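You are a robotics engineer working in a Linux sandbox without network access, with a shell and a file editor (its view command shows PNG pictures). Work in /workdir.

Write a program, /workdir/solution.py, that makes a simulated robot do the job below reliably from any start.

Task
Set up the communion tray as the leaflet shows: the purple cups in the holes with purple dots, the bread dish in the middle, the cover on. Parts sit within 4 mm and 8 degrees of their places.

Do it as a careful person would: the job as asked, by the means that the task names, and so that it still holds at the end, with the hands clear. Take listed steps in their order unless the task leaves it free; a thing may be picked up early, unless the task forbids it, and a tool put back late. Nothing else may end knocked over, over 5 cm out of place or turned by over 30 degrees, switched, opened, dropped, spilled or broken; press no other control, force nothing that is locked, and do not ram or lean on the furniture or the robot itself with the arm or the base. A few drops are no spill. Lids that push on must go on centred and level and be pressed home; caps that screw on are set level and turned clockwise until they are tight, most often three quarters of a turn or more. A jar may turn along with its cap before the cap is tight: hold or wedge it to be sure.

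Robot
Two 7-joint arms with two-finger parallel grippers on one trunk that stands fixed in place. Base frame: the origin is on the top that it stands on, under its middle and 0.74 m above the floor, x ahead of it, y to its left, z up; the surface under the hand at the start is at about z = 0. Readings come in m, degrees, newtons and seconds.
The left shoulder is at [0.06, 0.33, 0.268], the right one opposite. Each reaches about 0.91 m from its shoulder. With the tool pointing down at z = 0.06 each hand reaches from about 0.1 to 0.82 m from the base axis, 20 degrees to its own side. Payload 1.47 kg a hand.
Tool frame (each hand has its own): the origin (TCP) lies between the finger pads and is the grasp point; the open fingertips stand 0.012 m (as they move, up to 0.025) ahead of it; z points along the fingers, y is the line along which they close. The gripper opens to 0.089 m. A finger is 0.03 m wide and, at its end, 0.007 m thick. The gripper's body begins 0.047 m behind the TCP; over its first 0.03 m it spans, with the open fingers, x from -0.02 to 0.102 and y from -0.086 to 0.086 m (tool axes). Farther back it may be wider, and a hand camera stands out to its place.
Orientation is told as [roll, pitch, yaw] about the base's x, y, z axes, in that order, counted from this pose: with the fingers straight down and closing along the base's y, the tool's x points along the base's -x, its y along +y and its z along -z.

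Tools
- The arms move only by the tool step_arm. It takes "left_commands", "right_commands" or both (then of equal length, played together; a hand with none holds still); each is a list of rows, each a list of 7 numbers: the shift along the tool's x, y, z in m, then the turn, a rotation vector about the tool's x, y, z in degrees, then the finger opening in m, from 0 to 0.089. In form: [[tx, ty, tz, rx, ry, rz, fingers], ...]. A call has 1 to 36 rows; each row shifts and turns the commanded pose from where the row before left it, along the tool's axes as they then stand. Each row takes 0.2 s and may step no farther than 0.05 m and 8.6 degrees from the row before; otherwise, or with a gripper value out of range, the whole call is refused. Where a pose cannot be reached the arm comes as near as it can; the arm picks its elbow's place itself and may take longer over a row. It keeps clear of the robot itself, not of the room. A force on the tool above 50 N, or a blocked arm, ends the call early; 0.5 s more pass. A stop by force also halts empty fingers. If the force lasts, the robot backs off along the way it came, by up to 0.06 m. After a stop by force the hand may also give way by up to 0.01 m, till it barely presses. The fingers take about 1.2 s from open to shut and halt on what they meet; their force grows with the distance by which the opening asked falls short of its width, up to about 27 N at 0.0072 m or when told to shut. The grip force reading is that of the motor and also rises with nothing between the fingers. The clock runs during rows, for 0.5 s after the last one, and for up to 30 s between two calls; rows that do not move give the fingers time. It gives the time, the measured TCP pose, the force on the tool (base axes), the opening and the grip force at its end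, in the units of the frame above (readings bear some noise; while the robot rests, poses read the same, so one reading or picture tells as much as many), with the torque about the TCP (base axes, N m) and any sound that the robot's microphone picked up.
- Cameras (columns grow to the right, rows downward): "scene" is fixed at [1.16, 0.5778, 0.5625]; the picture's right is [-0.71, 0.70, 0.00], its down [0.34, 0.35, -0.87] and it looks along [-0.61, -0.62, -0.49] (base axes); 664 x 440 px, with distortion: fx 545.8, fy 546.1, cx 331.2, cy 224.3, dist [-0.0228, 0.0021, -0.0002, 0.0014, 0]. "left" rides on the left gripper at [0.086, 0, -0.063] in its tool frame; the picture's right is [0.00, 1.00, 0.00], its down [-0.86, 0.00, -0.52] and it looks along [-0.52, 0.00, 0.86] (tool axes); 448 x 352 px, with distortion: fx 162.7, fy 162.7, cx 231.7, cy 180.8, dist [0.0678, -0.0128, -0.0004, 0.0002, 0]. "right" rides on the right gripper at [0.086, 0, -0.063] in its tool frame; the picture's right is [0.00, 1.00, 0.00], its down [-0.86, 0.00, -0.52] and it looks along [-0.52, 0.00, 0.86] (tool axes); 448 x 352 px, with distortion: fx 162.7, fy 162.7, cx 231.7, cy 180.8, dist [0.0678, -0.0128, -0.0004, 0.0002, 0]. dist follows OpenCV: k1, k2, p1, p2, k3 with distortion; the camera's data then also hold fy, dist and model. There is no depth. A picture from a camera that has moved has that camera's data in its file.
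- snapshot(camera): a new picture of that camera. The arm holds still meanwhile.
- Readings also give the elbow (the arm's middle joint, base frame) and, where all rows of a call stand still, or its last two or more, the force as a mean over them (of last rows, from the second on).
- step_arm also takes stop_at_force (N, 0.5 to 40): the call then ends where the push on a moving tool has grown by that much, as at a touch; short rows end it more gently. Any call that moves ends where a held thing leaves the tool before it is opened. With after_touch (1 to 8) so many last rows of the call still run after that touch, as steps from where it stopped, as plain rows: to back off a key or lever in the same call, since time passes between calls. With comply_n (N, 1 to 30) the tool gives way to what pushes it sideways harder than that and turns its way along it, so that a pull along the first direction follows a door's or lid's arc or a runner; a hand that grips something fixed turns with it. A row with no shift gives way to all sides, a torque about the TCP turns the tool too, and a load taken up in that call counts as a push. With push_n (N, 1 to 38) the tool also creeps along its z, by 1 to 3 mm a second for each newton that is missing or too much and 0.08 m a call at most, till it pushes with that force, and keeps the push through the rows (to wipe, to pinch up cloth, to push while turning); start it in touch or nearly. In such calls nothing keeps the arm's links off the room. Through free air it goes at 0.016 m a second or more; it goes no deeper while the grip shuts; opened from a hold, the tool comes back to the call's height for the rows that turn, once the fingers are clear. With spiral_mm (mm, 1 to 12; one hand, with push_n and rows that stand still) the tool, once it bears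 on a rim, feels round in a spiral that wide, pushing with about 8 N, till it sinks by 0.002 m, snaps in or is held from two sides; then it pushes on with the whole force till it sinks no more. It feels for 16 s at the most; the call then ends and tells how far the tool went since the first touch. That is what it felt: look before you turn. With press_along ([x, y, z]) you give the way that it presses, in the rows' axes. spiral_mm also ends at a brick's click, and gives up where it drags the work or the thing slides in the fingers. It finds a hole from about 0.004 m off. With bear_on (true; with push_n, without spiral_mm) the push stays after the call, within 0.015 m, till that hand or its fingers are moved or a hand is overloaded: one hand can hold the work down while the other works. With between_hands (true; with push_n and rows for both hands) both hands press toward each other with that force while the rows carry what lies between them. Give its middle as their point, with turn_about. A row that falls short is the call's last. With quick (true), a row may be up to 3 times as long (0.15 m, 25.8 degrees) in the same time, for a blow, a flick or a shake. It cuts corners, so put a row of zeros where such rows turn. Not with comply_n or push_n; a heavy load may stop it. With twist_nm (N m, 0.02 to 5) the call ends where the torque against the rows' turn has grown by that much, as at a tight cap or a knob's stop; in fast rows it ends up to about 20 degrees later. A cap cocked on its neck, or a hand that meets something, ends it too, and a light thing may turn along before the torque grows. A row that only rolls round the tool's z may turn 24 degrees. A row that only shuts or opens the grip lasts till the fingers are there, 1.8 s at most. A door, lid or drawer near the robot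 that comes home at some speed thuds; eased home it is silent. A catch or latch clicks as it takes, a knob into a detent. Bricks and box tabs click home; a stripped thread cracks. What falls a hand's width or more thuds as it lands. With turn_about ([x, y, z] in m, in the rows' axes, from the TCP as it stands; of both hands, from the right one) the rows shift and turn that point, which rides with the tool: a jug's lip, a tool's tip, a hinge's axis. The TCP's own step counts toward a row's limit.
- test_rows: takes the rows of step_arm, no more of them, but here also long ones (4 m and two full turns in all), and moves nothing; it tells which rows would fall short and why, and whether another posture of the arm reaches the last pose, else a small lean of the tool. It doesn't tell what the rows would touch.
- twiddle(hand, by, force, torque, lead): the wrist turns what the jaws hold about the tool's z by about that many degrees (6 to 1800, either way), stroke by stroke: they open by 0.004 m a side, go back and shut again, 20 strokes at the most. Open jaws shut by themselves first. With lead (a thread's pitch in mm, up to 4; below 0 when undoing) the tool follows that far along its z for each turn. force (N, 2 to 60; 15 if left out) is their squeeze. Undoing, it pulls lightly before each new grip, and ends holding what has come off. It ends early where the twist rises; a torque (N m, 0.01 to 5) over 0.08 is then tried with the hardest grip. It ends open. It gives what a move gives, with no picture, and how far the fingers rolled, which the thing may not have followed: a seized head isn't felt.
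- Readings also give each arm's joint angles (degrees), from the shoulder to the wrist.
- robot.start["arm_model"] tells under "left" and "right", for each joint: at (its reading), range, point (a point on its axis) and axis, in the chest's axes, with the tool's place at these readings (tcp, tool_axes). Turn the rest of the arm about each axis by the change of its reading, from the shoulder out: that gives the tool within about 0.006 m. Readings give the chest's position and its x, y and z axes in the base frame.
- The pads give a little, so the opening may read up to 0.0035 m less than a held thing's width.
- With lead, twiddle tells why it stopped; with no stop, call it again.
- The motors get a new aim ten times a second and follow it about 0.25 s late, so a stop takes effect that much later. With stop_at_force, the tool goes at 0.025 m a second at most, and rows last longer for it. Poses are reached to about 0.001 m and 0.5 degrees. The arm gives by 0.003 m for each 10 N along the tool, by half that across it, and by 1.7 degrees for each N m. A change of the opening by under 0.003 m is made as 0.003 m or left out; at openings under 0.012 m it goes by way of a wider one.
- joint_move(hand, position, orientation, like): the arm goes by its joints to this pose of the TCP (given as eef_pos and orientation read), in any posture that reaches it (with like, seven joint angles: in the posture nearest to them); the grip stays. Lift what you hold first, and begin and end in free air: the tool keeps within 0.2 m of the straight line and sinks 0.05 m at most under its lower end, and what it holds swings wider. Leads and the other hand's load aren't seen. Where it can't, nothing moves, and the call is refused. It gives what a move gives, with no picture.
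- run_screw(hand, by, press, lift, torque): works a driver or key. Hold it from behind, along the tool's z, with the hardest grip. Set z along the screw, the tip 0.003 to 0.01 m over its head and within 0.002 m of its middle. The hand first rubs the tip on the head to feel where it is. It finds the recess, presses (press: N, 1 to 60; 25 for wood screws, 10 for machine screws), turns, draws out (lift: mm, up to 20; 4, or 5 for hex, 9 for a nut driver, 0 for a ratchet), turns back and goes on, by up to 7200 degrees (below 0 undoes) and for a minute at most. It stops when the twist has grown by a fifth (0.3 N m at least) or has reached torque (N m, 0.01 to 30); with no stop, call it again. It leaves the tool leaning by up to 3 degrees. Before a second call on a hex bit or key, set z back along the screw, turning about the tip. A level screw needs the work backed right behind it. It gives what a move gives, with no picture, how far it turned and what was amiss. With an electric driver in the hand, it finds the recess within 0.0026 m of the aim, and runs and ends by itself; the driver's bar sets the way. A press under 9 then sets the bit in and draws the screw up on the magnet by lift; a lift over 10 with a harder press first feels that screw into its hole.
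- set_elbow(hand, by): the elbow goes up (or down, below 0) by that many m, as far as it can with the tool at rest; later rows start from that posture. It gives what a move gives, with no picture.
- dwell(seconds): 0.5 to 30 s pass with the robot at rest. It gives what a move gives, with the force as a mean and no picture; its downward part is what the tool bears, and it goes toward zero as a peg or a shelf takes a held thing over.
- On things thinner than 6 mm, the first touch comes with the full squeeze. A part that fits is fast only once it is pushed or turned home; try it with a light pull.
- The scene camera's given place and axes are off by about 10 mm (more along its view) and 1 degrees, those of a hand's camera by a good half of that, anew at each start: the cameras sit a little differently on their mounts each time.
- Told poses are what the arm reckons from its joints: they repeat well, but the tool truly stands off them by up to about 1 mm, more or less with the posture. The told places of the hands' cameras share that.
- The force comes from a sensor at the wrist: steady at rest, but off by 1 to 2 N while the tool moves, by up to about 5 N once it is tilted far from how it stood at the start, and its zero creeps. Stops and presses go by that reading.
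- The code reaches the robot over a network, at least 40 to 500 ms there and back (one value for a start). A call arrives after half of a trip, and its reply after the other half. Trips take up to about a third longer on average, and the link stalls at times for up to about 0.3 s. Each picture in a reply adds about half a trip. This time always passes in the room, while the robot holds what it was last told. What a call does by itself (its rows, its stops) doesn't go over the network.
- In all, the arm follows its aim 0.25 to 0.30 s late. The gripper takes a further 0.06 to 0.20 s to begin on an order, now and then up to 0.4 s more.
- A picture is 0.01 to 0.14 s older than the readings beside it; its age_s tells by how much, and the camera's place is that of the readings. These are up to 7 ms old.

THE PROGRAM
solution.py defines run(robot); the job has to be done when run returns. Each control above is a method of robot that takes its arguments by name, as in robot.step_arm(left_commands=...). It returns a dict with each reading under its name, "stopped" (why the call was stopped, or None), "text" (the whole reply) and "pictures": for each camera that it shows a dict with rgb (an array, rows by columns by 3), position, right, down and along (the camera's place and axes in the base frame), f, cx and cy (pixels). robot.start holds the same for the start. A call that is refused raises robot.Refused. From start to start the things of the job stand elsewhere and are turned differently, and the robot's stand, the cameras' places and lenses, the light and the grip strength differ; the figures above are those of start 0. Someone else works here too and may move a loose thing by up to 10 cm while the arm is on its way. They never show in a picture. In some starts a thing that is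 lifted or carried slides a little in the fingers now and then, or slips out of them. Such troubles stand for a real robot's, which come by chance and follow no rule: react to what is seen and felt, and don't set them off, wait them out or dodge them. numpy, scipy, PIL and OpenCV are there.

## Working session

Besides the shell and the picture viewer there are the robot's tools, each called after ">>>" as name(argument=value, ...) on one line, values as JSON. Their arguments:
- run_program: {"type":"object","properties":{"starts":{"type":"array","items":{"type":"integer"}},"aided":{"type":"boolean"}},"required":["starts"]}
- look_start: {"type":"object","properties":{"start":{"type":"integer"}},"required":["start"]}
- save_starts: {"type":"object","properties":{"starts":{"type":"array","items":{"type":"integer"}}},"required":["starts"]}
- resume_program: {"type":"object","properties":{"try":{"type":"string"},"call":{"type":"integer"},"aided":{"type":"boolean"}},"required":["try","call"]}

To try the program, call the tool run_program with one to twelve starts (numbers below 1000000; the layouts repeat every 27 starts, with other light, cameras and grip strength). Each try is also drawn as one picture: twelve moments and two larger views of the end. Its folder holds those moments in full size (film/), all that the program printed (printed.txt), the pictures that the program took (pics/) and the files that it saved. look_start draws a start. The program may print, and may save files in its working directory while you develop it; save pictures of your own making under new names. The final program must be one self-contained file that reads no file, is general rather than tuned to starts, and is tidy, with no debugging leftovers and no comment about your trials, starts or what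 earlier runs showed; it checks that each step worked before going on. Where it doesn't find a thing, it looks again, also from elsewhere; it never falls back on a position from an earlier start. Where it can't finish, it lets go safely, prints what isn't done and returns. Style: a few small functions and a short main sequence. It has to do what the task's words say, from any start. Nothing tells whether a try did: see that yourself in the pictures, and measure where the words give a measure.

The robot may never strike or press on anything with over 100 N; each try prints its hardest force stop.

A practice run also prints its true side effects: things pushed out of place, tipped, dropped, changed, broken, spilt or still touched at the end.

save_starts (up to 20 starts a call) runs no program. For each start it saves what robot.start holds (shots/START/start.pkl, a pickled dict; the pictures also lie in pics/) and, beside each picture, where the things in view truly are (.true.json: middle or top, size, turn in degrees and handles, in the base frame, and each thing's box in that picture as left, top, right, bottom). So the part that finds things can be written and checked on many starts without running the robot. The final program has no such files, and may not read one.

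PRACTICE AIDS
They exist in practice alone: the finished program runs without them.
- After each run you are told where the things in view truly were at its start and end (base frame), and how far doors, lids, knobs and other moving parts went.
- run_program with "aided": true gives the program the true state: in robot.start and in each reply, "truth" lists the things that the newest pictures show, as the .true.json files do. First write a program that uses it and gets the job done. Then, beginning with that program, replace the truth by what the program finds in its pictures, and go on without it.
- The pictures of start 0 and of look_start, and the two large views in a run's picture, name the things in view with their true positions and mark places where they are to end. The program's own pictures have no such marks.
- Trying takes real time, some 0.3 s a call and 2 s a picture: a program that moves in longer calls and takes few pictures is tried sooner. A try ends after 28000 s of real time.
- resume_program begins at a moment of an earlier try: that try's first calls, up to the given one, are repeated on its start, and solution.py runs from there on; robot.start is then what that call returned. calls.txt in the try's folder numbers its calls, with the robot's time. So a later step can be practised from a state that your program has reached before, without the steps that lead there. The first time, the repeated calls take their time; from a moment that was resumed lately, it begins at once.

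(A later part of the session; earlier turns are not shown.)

View /workdir/v/m0.png

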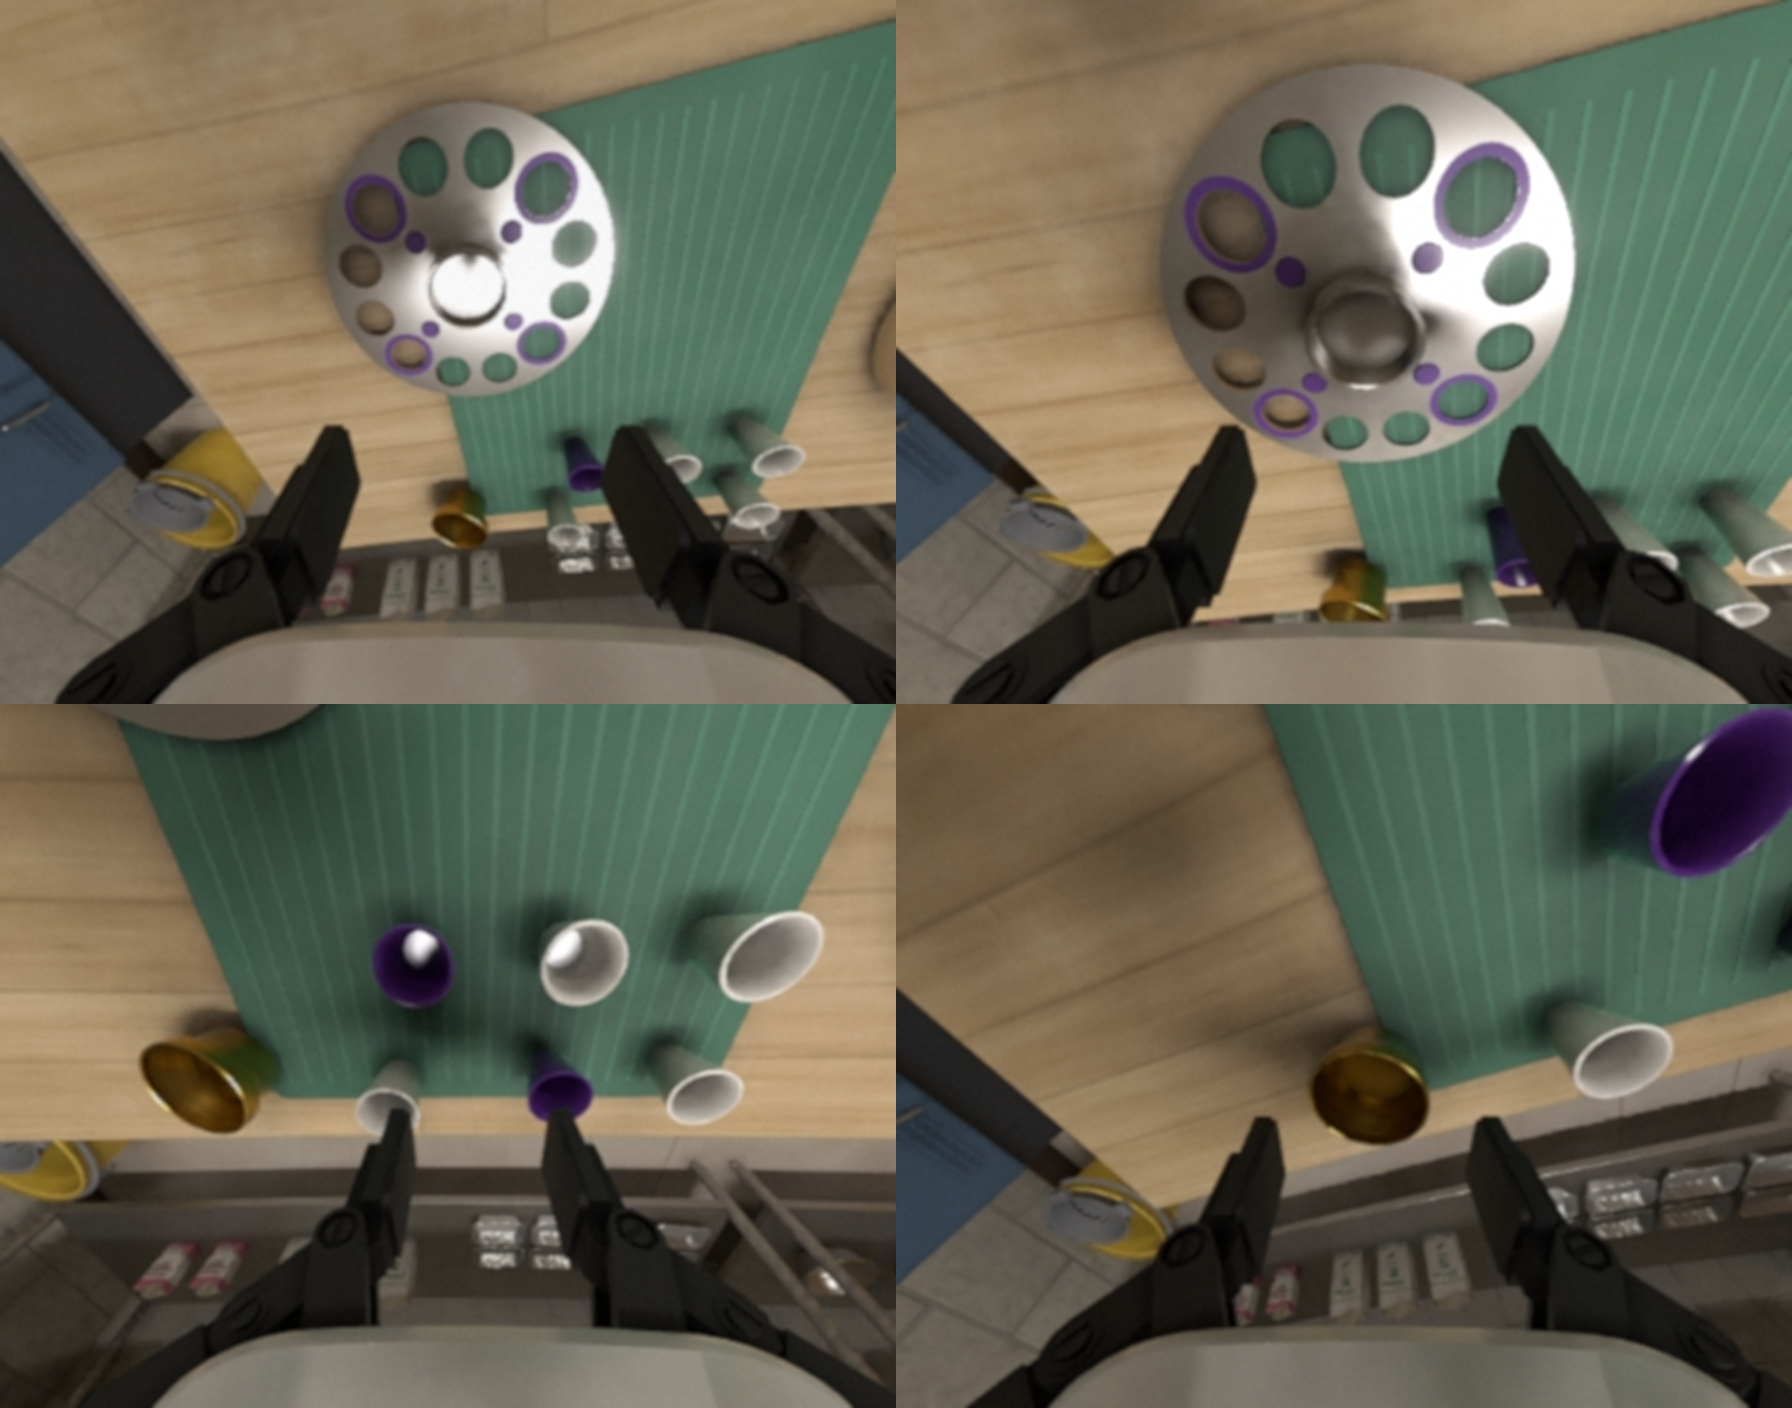

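View /workdir/v/m1.png

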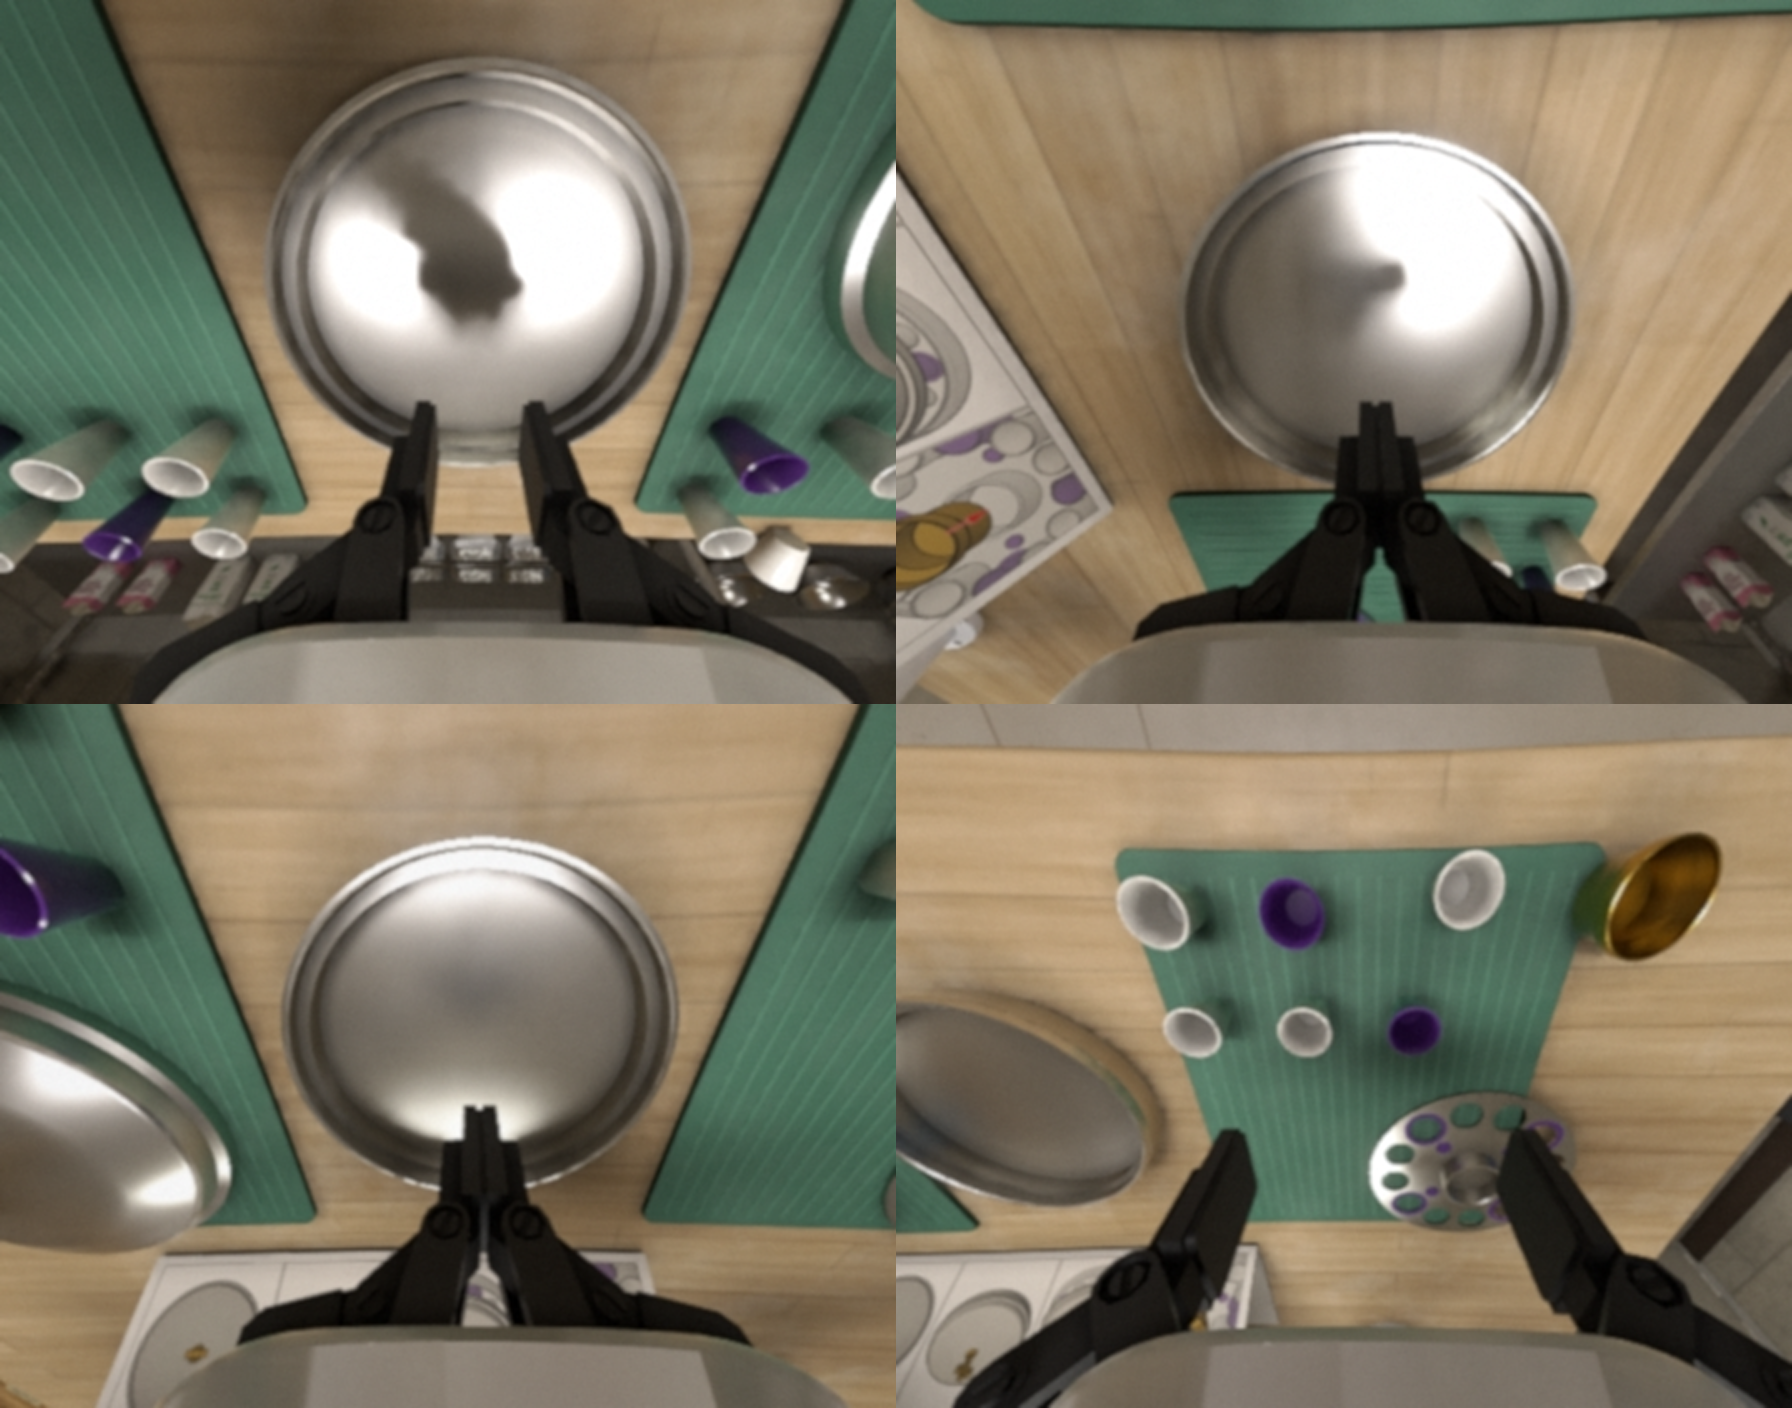

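View /workdir/v/m2.png

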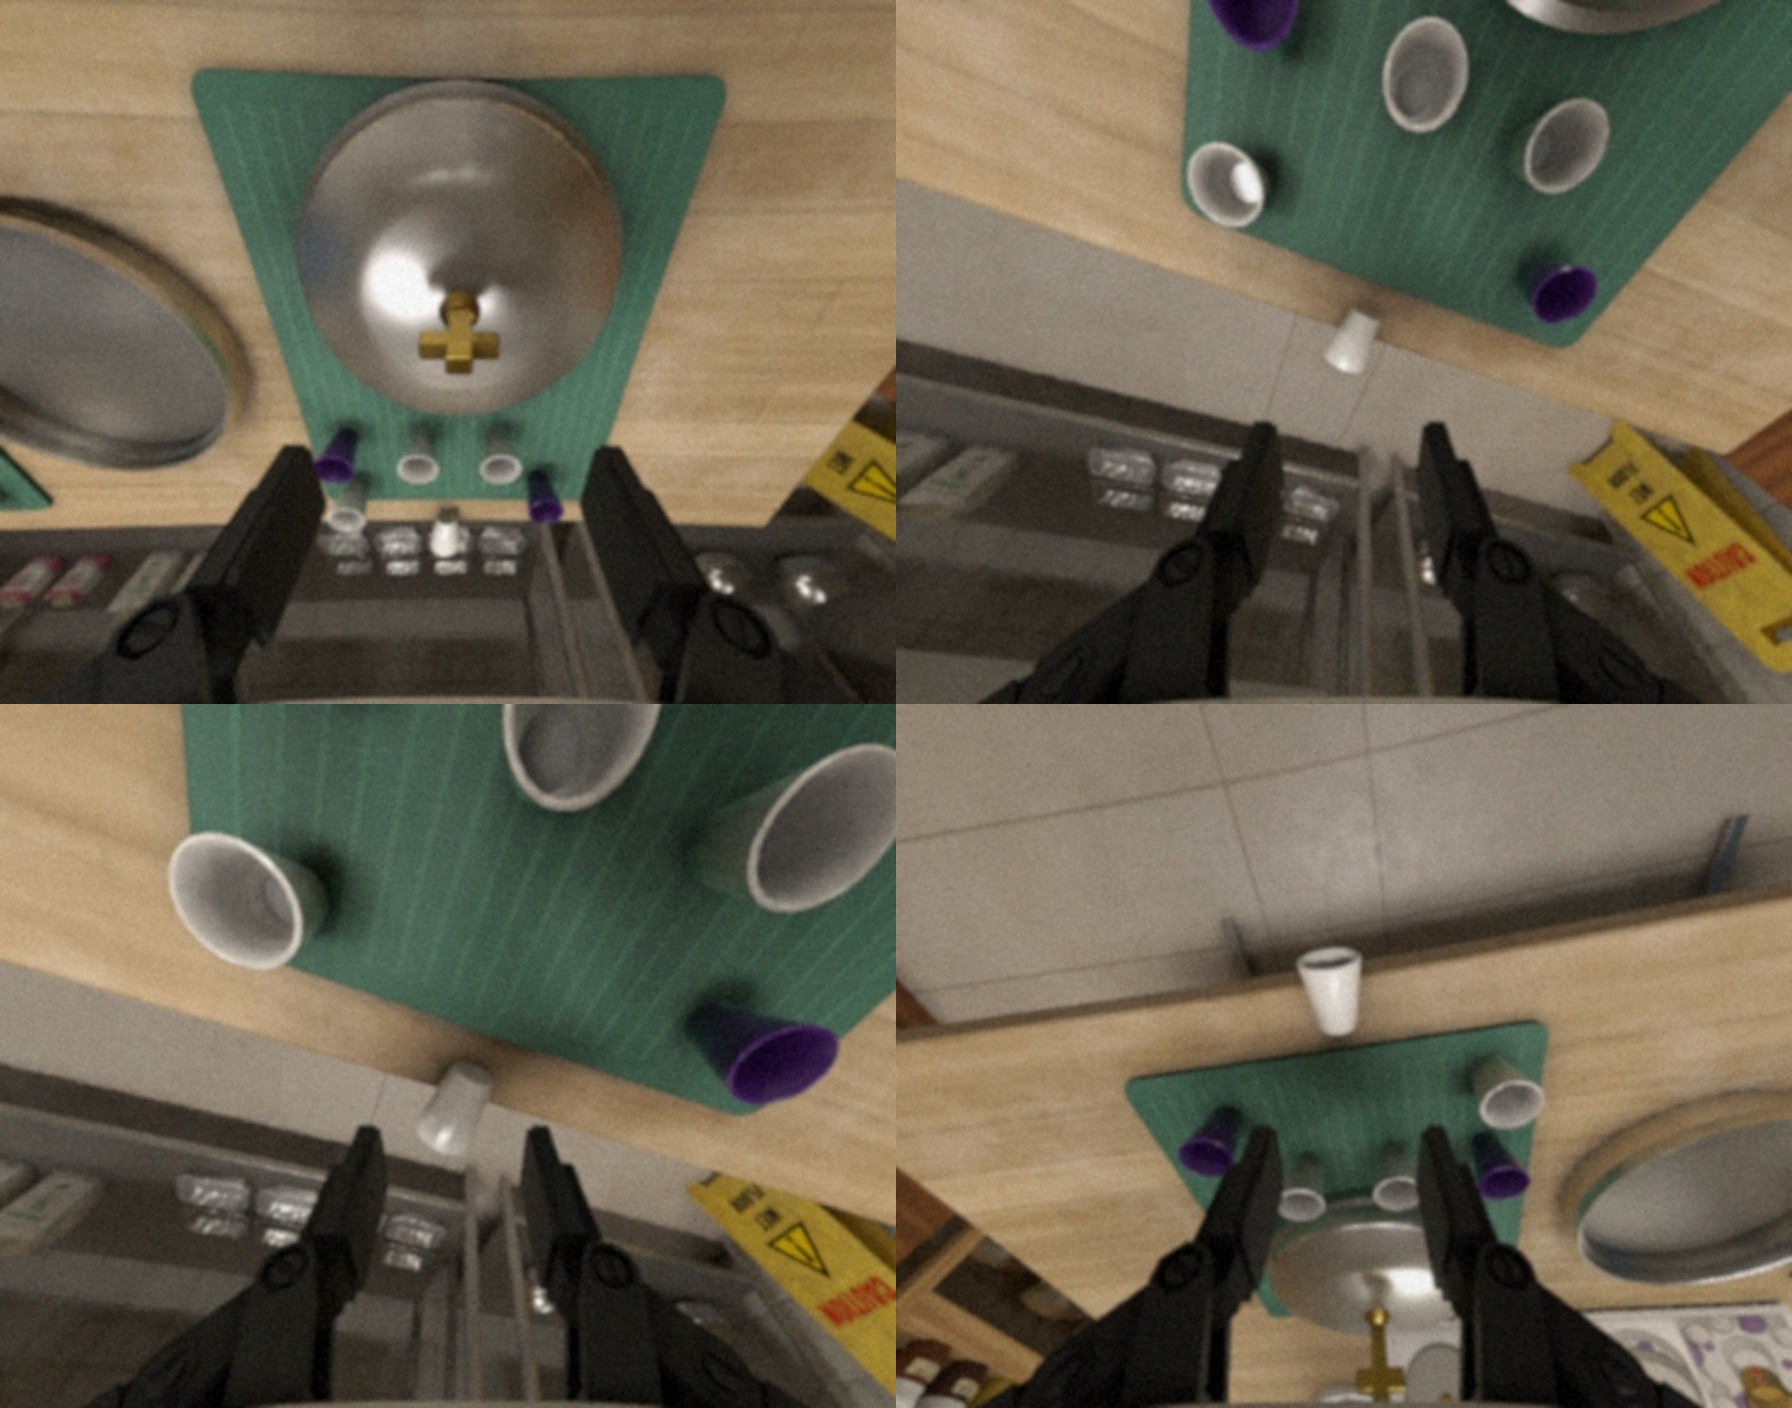

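View /workdir/runs/005_start0/film.png

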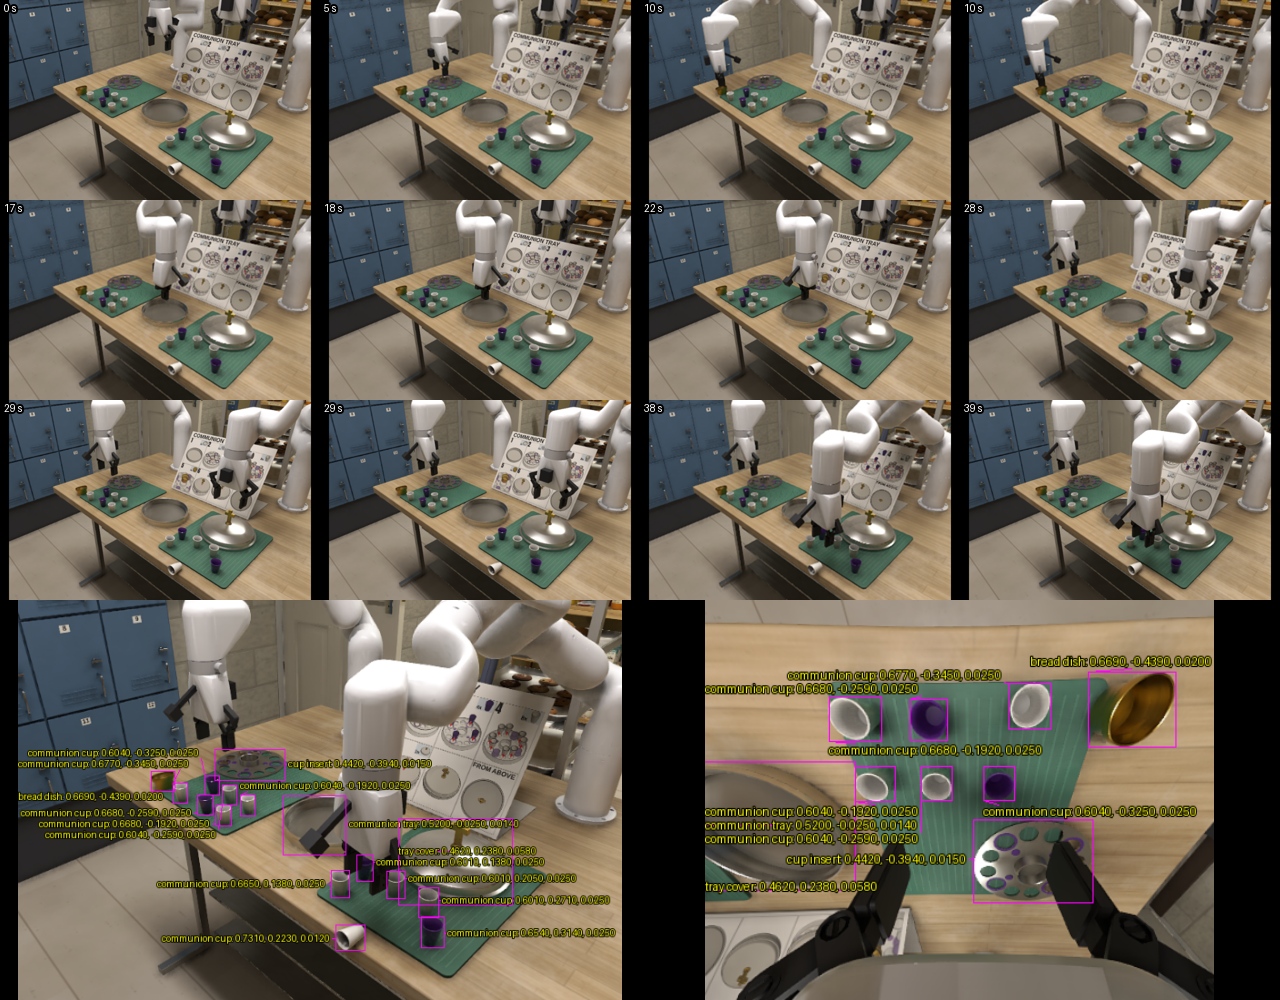

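```bash
cd /workdir; mkdir -p dev; cat > dev/g0.py <<'EOF'
import numpy as np, cv2, pickle
from scipy.spatial.transform import Rotation as Ro
from scipy.optimize import least_squares
np.set_printoptions(precision=4,suppress=True,linewidth=200)
R0=np.diag([-1,1,-1.])
def load(path):
    L=pickle.load(open(path,'rb')); V=[]; last=None
    for tag,r in L:
        if tag!='snap': last=r; continue
        for c,p in r['pictures'].items():
            p=dict(p); p['cam']=c; p['truth']=r.get('truth'); p['st']=last
            p['R']=np.array([p['right'],p['down'],p['along']]).T
            V.append(p)
    return V
def corr(v,d):
    w=dict(v); w['position']=v['position']+v['R']@d[:3]; w['R']=v['R']@Ro.from_rotvec(d[3:6]).as_matrix(); return w
def proj(v,P):
    q=(np.asarray(P)-v['position'])@v['R']; x=q[...,0]/q[...,2]; y=q[...,1]/q[...,2]
    k1,k2,p1,p2,k3=v['dist']; r2=x*x+y*y; s=1+k1*r2+k2*r2*r2
    return np.stack([v['f']*(x*s+2*p1*x*y+p2*(r2+2*x*x))+v['cx'], v['fy']*(y*s+p1*(r2+2*y*y)+2*p2*x*y)+v['cy']],-1)
def ortho(v,c,half,z,res=0.00025):
    a=np.arange(-half,half,res); X,Y=np.meshgrid(c[0]+a,c[1]+a,indexing='ij')
    uv=proj(v,np.stack([X,Y,np.full_like(X,z)],-1)).astype(np.float32)
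    return cv2.remap(v['rgb'],uv[...,0],uv[...,1],cv2.INTER_CUBIC)
def save(n,im): cv2.imwrite(n,im[...,::-1])
EOF
cd dev; python3 -c "
from g0 import *
V=load('../runs/005_start0/log.pkl')
save('../v/a.png',np.hstack([ortho(V[i],[.442,-.394],.11,.009) for i in (0,1)]))
"
```

```text
(no output)
```

View /workdir/v/a.png

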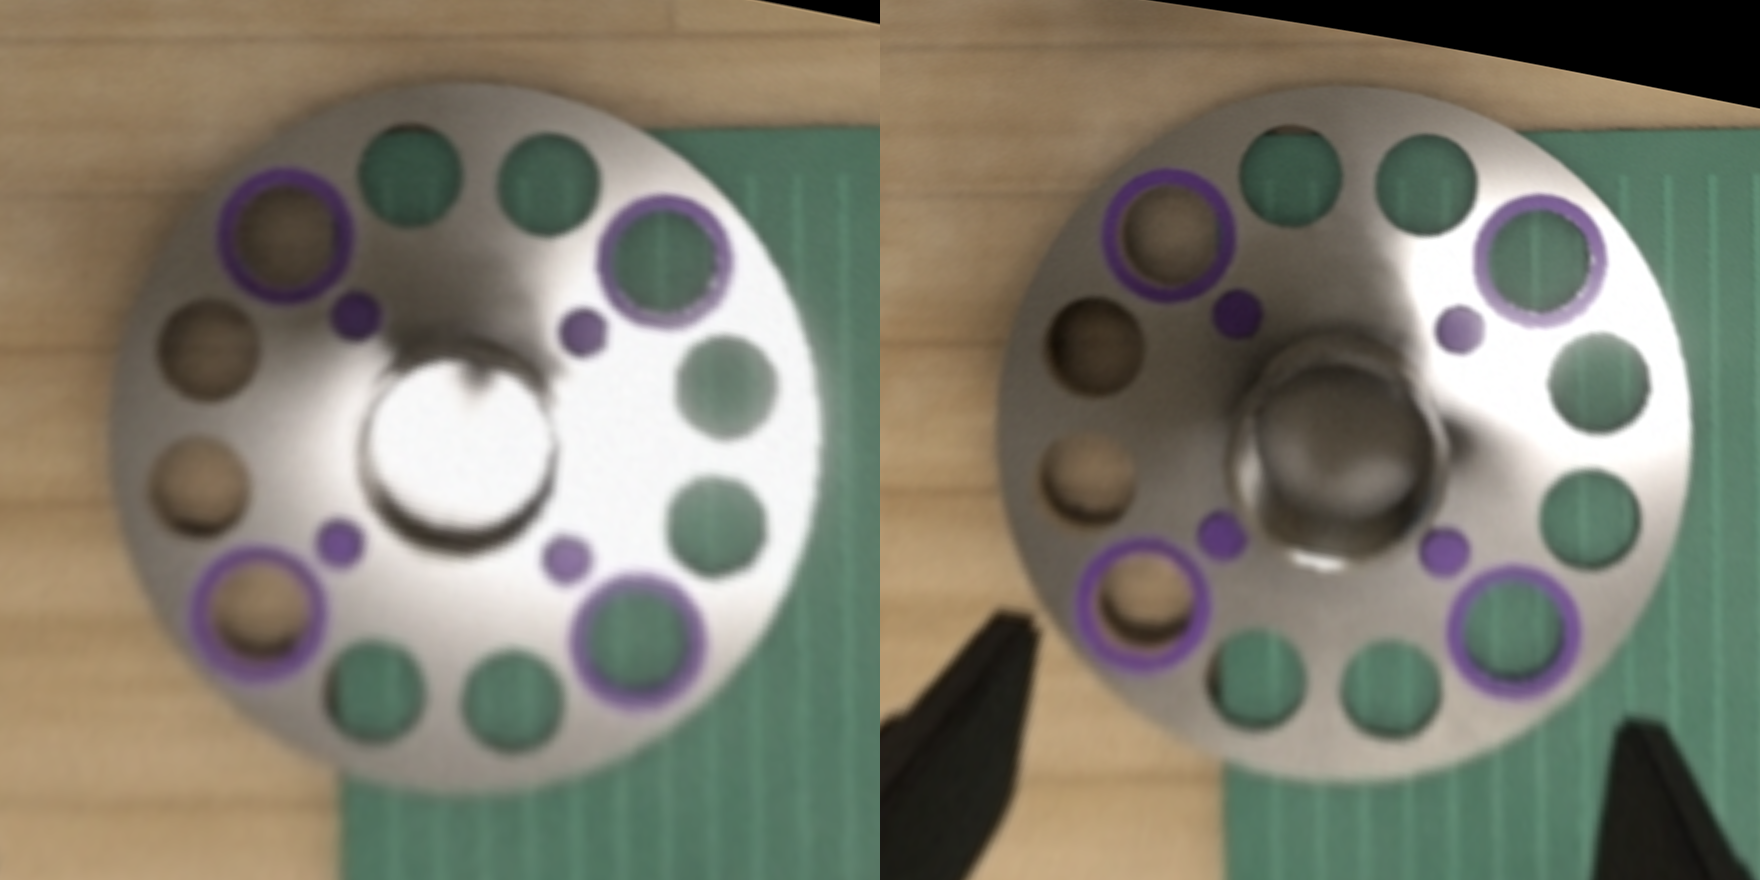

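```bash
cd /workdir; cat > dev/base.py <<'EOF'
import numpy as np, pickle, time
from scipy.spatial.transform import Rotation as Ro
np.set_printoptions(precision=4,suppress=True,linewidth=200)
R0=np.diag([-1,1,-1.])
LOG=[]
def rot(yaw=0,pitch=0): return Ro.from_euler('xyz',[0,pitch,yaw],degrees=True).as_matrix()@R0
class B:
    def __init__(s,robot):
        s.r=robot; s.st=robot.start; s.truth=robot.start.get('truth')
        s.cmd={h:s.pose(h) for h in('left','right')}
    def pose(s,h):
        return np.array(s.st[h+'_eef_pos']),Ro.from_euler('xyz',s.st[h+'_orientation'],degrees=True).as_matrix()@R0
    def rep(s,h,tag):
        p,R=s.cmd[h]; st=s.st
        print(tag,h[0],st['clock'],'at',s.pose(h)[0],'err',((s.pose(h)[0]-p)*1000).round(1),np.degrees(Ro.from_matrix(s.pose(h)[1].T@R).as_rotvec()).round(1),'F',st[h+'_ft_force'],'gap',st[h+'_finger_gap'],st[h+'_finger_force'],st['stopped'] or '',st.get('sound',''))
    def move(s,h,p,R,g,still=0,step=0.04,**k):
        p0,Rc=s.cmd[h]; p=np.array(p,float)
        rv=Ro.from_matrix(Rc.T@R).as_rotvec()
        n=int(max(1,np.ceil(np.linalg.norm(p-p0)/step),np.ceil(np.degrees(np.linalg.norm(rv))/8)))
        rows=[]
        for i in range(n):
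            rows.append([*(Rc.T@(p-p0)/n),*np.degrees(rv/n),g]); Rc=Rc@Ro.from_rotvec(rv/n).as_matrix()
        rows+=[[0]*6+[g]]*still
        rows=[[float(v) for v in r] for r in rows]
        s.st=s.r.step_arm(**{h+'_commands':rows},**k); LOG.append(('move',s.st))
        s.cmd[h]=(p,R)
        s.rep(h,'move')
        if s.st['stopped']: s.cmd[h]=s.pose(h); print(s.st['text'][:300])
    def dwell(s,h,t=0.5):
        s.st=s.r.dwell(seconds=t); LOG.append(('move',s.st)); s.rep(h,'dwell')
    def snap(s,c):
        r=s.r.snapshot(camera=c); LOG.append(('snap',r)); s.truth=r.get('truth'); return r
    def T(s,name): return [o for o in s.truth if o['name']==name]
EOF
cp dev/base.py solution.py; cat >> solution.py <<'EOF'
def run(robot):
    b=B(robot); h='right'
    io=b.T('cup insert')[0]; ins=np.array(io['centre']); tr=np.array(b.T('communion tray')[0]['centre'])
    try:
        b.move('left',[0.45,0.3,0.3],rot(20),0.089)
        for yaw,pitch,off,z in [(0,0,.03,.14),(-60,0,0,.08),(-120,-20,.0,.1),(-180,0,.03,.14),(-240,20,.03,.1),(-180,0,0,.07),(-90,0,0,.07)]:
            R=rot(yaw,pitch)
            b.move(h,np.array([ins[0],ins[1],z])-R[:,0]*off,R,0.089); b.dwell(h); b.dwell(h); b.snap(h)
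        R=rot(-90+(io['yaw']+45)%90-45)
        b.move(h,[ins[0],ins[1],0.06],R,0.07,2)
        b.move(h,[ins[0],ins[1],0.0],R,0.07,stop_at_force=4)
        p=b.pose(h)[0]
        b.move(h,p+[0,0,0.005],R,0.07)
        b.move(h,p+[0,0,0.005],R,0.0,6)
        b.snap(h)
        b.move(h,p+[0,0,0.07],R,0.0,2); b.dwell(h); b.snap(h); print(b.T('cup insert'))
        R=rot(-90)
        b.move(h,[tr[0],tr[1],0.09],R,0.0,2); b.dwell(h); b.snap(h); b.snap('scene'); print(b.T('cup insert'))
        c=np.array(b.T('cup insert')[0]['centre']); d=b.pose(h)[0]-c
        b.move(h,[tr[0]+d[0],tr[1]+d[1],0.065],R,0.0,2)
        b.move(h,[tr[0]+d[0],tr[1]+d[1],0.02],R,0.0,stop_at_force=4); b.dwell(h)
        p=b.pose(h)[0]
        b.move(h,p,R,0.07,4)
        b.move(h,p+[0,0,0.06],R,0.07,2); b.snap(h); b.snap('scene'); print(b.T('cup insert'),b.T('communion tray'))
        c=np.array(b.T('cup insert')[0]['centre']); y0=b.T('cup insert')[0]['yaw']
        cups=[o for o in b.T('communion cup') if o['centre'][1]<-0.1 and o['tilt']==0]
        for k,(cu,g) in enumerate(zip(cups[:3],[0.029,0.026,0.0])):
            q=np.array(cu['centre']); R=rot(-45)
            b.move(h,[q[0],q[1],0.11],R,0.046,2); b.snap(h)
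            b.move(h,[q[0],q[1],0.055],R,0.046,2); b.snap(h)
            b.move(h,[q[0],q[1],0.055],R,g,6); b.snap(h)
            b.move(h,[q[0],q[1],0.11],R,g,2); b.snap(h); print([o for o in b.T('communion cup') if o['centre'][2]>0.05])
            a=-30*k; R=rot(-90+a); t=c[:2]+0.07*np.array([np.cos(np.radians(a)),np.sin(np.radians(a))])
            b.move(h,[*t,0.11],R,g,2); b.snap(h)
            b.move(h,[*t,0.08],R,g,2); b.snap(h);b.snap('scene'); print([o for o in b.T('communion cup') if o['centre'][2]>0.04],t)
            b.move(h,[*t,0.04],R,g,stop_at_force=3); b.dwell(h)
            p=b.pose(h)[0]
            b.move(h,p,R,0.042,4)
            b.move(h,p+[0,0,0.06],R,0.042,2); b.snap(h); print([o for o in b.T('communion cup') if np.linalg.norm(o['centre'][:2]-c[:2])<0.1],t)
    finally:
        pickle.dump(LOG,open('log.pkl','wb'))
EOF
```

```text
(no output)
```

>>> run_program(starts=[1], aided=true)

```text
start 1: the program ran to its end; ended at 126 s after 102 calls; force stops 0; side effects: none; picture: runs/006_start1/film.png
truly, at the start (base frame, m): communion tray middle [0.529, -0.011, 0.014], turned 99.0 degrees; cup insert middle [0.463, -0.298, 0.015], turned 90.0 degrees; communion cup middle [0.665, -0.265, 0.025], turned 90.0 degrees; communion cup middle [0.689, -0.195, 0.025], turned -161.0 degrees; communion cup middle [0.61, -0.33, 0.025], turned 66.0 degrees; communion cup middle [0.529, -0.463, 0.013], turned -9.0 degrees; communion cup middle [0.601, -0.198, 0.025], turned 90.0 degrees; communion cup middle [0.601, -0.265, 0.025], turned 90.0 degrees; communion cup middle [0.666, 0.287, 0.025], turned 89.0 degrees; communion cup middle [0.64, 0.148, 0.025], turned 29.0 degrees; communion cup middle [0.662, 0.353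, 0.025], turned -157.0 degrees; communion cup middle [0.669, 0.215, 0.025], turned -32.0 degrees; communion cup middle [0.601, 0.222, 0.025], turned 89.0 degrees; communion cup middle [0.602, 0.288, 0.025], turned 89.0 degrees; bread dish middle [0.644, -0.426, 0.022], turned -61.0 degrees; tray cover middle [0.426, 0.34, 0.057], turned 75.0 degrees
truly, at the end (base frame, m): communion tray middle [0.529, -0.011, 0.014], turned 99.0 degrees; cup insert middle [0.528, -0.011, 0.027], turned 90.0 degrees; communion cup middle [0.598, -0.011, 0.023], turned 45.0 degrees; communion cup middle [0.588, -0.046, 0.023], turned 125.0 degrees; communion cup middle [0.565, -0.073, 0.023], turned -37.0 degrees; communion cup middle [0.529, -0.463, 0.013], turned -9.0 degrees; communion cup middle [0.601, -0.198, 0.025], turned 90.0 degrees; communion cup middle [0.601, -0.265, 0.025], turned 90.0 degrees; communion cup middle [0.666, 0.287, 0.025], turned 89.0 degrees; communion cup middle [0.64, 0.148, 0.025], turned 29.0 degrees; communion cup middle [0.662, 0.353, 0.025], turned -157.0 degrees; communion cup middle [0.669, 0.215, 0.025], turned -32.0 degrees; communion cup middle [0.601, 0.222, 0.025], turned 89.0 degrees; communion cup middle [0.602, 0.288, 0.025], turned 89.0 degrees; bread dish middle [0.644, -0.426, 0.022], turned -61.0 degrees; tray cover middle [0.426, 0.34, 0.057], turned 75.0 degrees
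: [0.588, -0.046, 0.023], 'size': [0.032, 0.032, 0.038], 'yaw': 125.0, 'tilt': 0, 'foot_top_z': [0.004, 0.042]}] [ 0.5886 -0.046 ]
move r 106.2 at [ 0.6104 -0.3292  0.1109] err [0.4 0.8 0.9] [-0.   0.1 -0.3] F [0.0, -0.4, -0.1] gap 0.0455 0.1  
move r 108.0 at [ 0.61   -0.3291  0.0559] err [0.  0.9 0.9] [-0.   0.1 -0.3] F [0.3, -0.3, -0.2] gap 0.0455 0.1  
move r 111.0 at [ 0.61   -0.3292  0.0561] err [0.  0.8 1.1] [-0.   0.1 -0.3] F [0.4, -0.3, 0.3] gap 0.0296 27.9  
move r 112.8 at [ 0.6109 -0.3294  0.1114] err [0.9 0.6 1.4] [-0.   0.1 -0.3] F [0.0, -0.2, -0.1] gap 0.0296 27.6  
[{'name': 'communion cup', 'centre': [0.611, -0.33, 0.08], 'size': [0.032, 0.032, 0.038], 'yaw': 66.0, 'tilt': 0, 'foot_top_z': [0.061, 0.099]}]
move r 117.0 at [ 0.5634 -0.0712  0.1099] err [ 0.4  0.4 -0.1] [0.  0.  0.1] F [0.2, -0.3, 0.1] gap 0.0293 28.2  
move r 118.6 at [ 0.5631 -0.0704  0.0803] err [0.1 1.2 0.3] [0.  0.  0.1] F [0.0, -0.1, -0.2] gap 0.0293 27.8  
[{'name': 'communion cup', 'centre': [0.564, -0.072, 0.051], 'size': [0.032, 0.032, 0.038], 'yaw': -38.0, 'tilt': 6, 'foot_top_z': [0.03, 0.072]}] [ 0.563  -0.0716]
move r 121.4 at [ 0.5639 -0.0713  0.0537] err [ 0.9  0.3 13.7] [0.  0.  0.1] F [-0.3, -0.3, 0.9] gap 0.0293 28.2 stopped in row 1 (right hand): the force on the tool changed by as much as was asked; the commanded pose now lies on the row's line, as far along as the tool got 
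clock: 121.4
left_eef_pos: [0.4501, 0.2997, 0.3004]
left_orientation: [-0.2, 0.1, 19.8]
left_ft_force: [-0.5, 0.1, 0.4]
left_torque: [-0.01, -0.08, 0.01]
left_finger_gap: 0.0887
left_finger_force: 0.1
left_joint angles: [65.0, -28.8, -49.2, 121.5, -21.5, 79.0, -136.3]
left_elbow: [0.049, 0.4471, 0.5
dwell r 122.6 at [ 0.5635 -0.0706  0.0537] err [-0.4  0.7  0. ] [0. 0. 0.] F [0.2, -0.2, 0.4] gap 0.0293 27.9  
move r 124.3 at [ 0.5635 -0.0706  0.0536] err [ 0.   0.  -0.1] [0.  0.  0.1] F [0.0, -0.4, 0.2] gap 0.042 0.1  
move r 125.9 at [ 0.5633 -0.0705  0.1135] err [-0.2  0.1 -0.2] [-0.1  0.   0.1] F [-0.1, -0.1, 0.2] gap 0.042 0.1  
[{'name': 'communion cup', 'centre': [0.598, -0.011, 0.023], 'size': [0.032, 0.032, 0.038], 'yaw': 45.0, 'tilt': 0, 'foot_top_z': [0.004, 0.042]}, {'name': 'communion cup', 'centre': [0.588, -0.046, 0.023], 'size': [0.032, 0.032, 0.038], 'yaw': 125.0, 'tilt': 0, 'foot_top_z': [0.004, 0.042]}, {'name': 'communion cup', 'centre': [0.565, -0.073, 0.023], 'size': [0.032, 0.032, 0.038], 'yaw': -37.0, 'tilt': 0, 'foot_top_z': [0.004, 0.042]}] [ 0.563  -0.0716]
```

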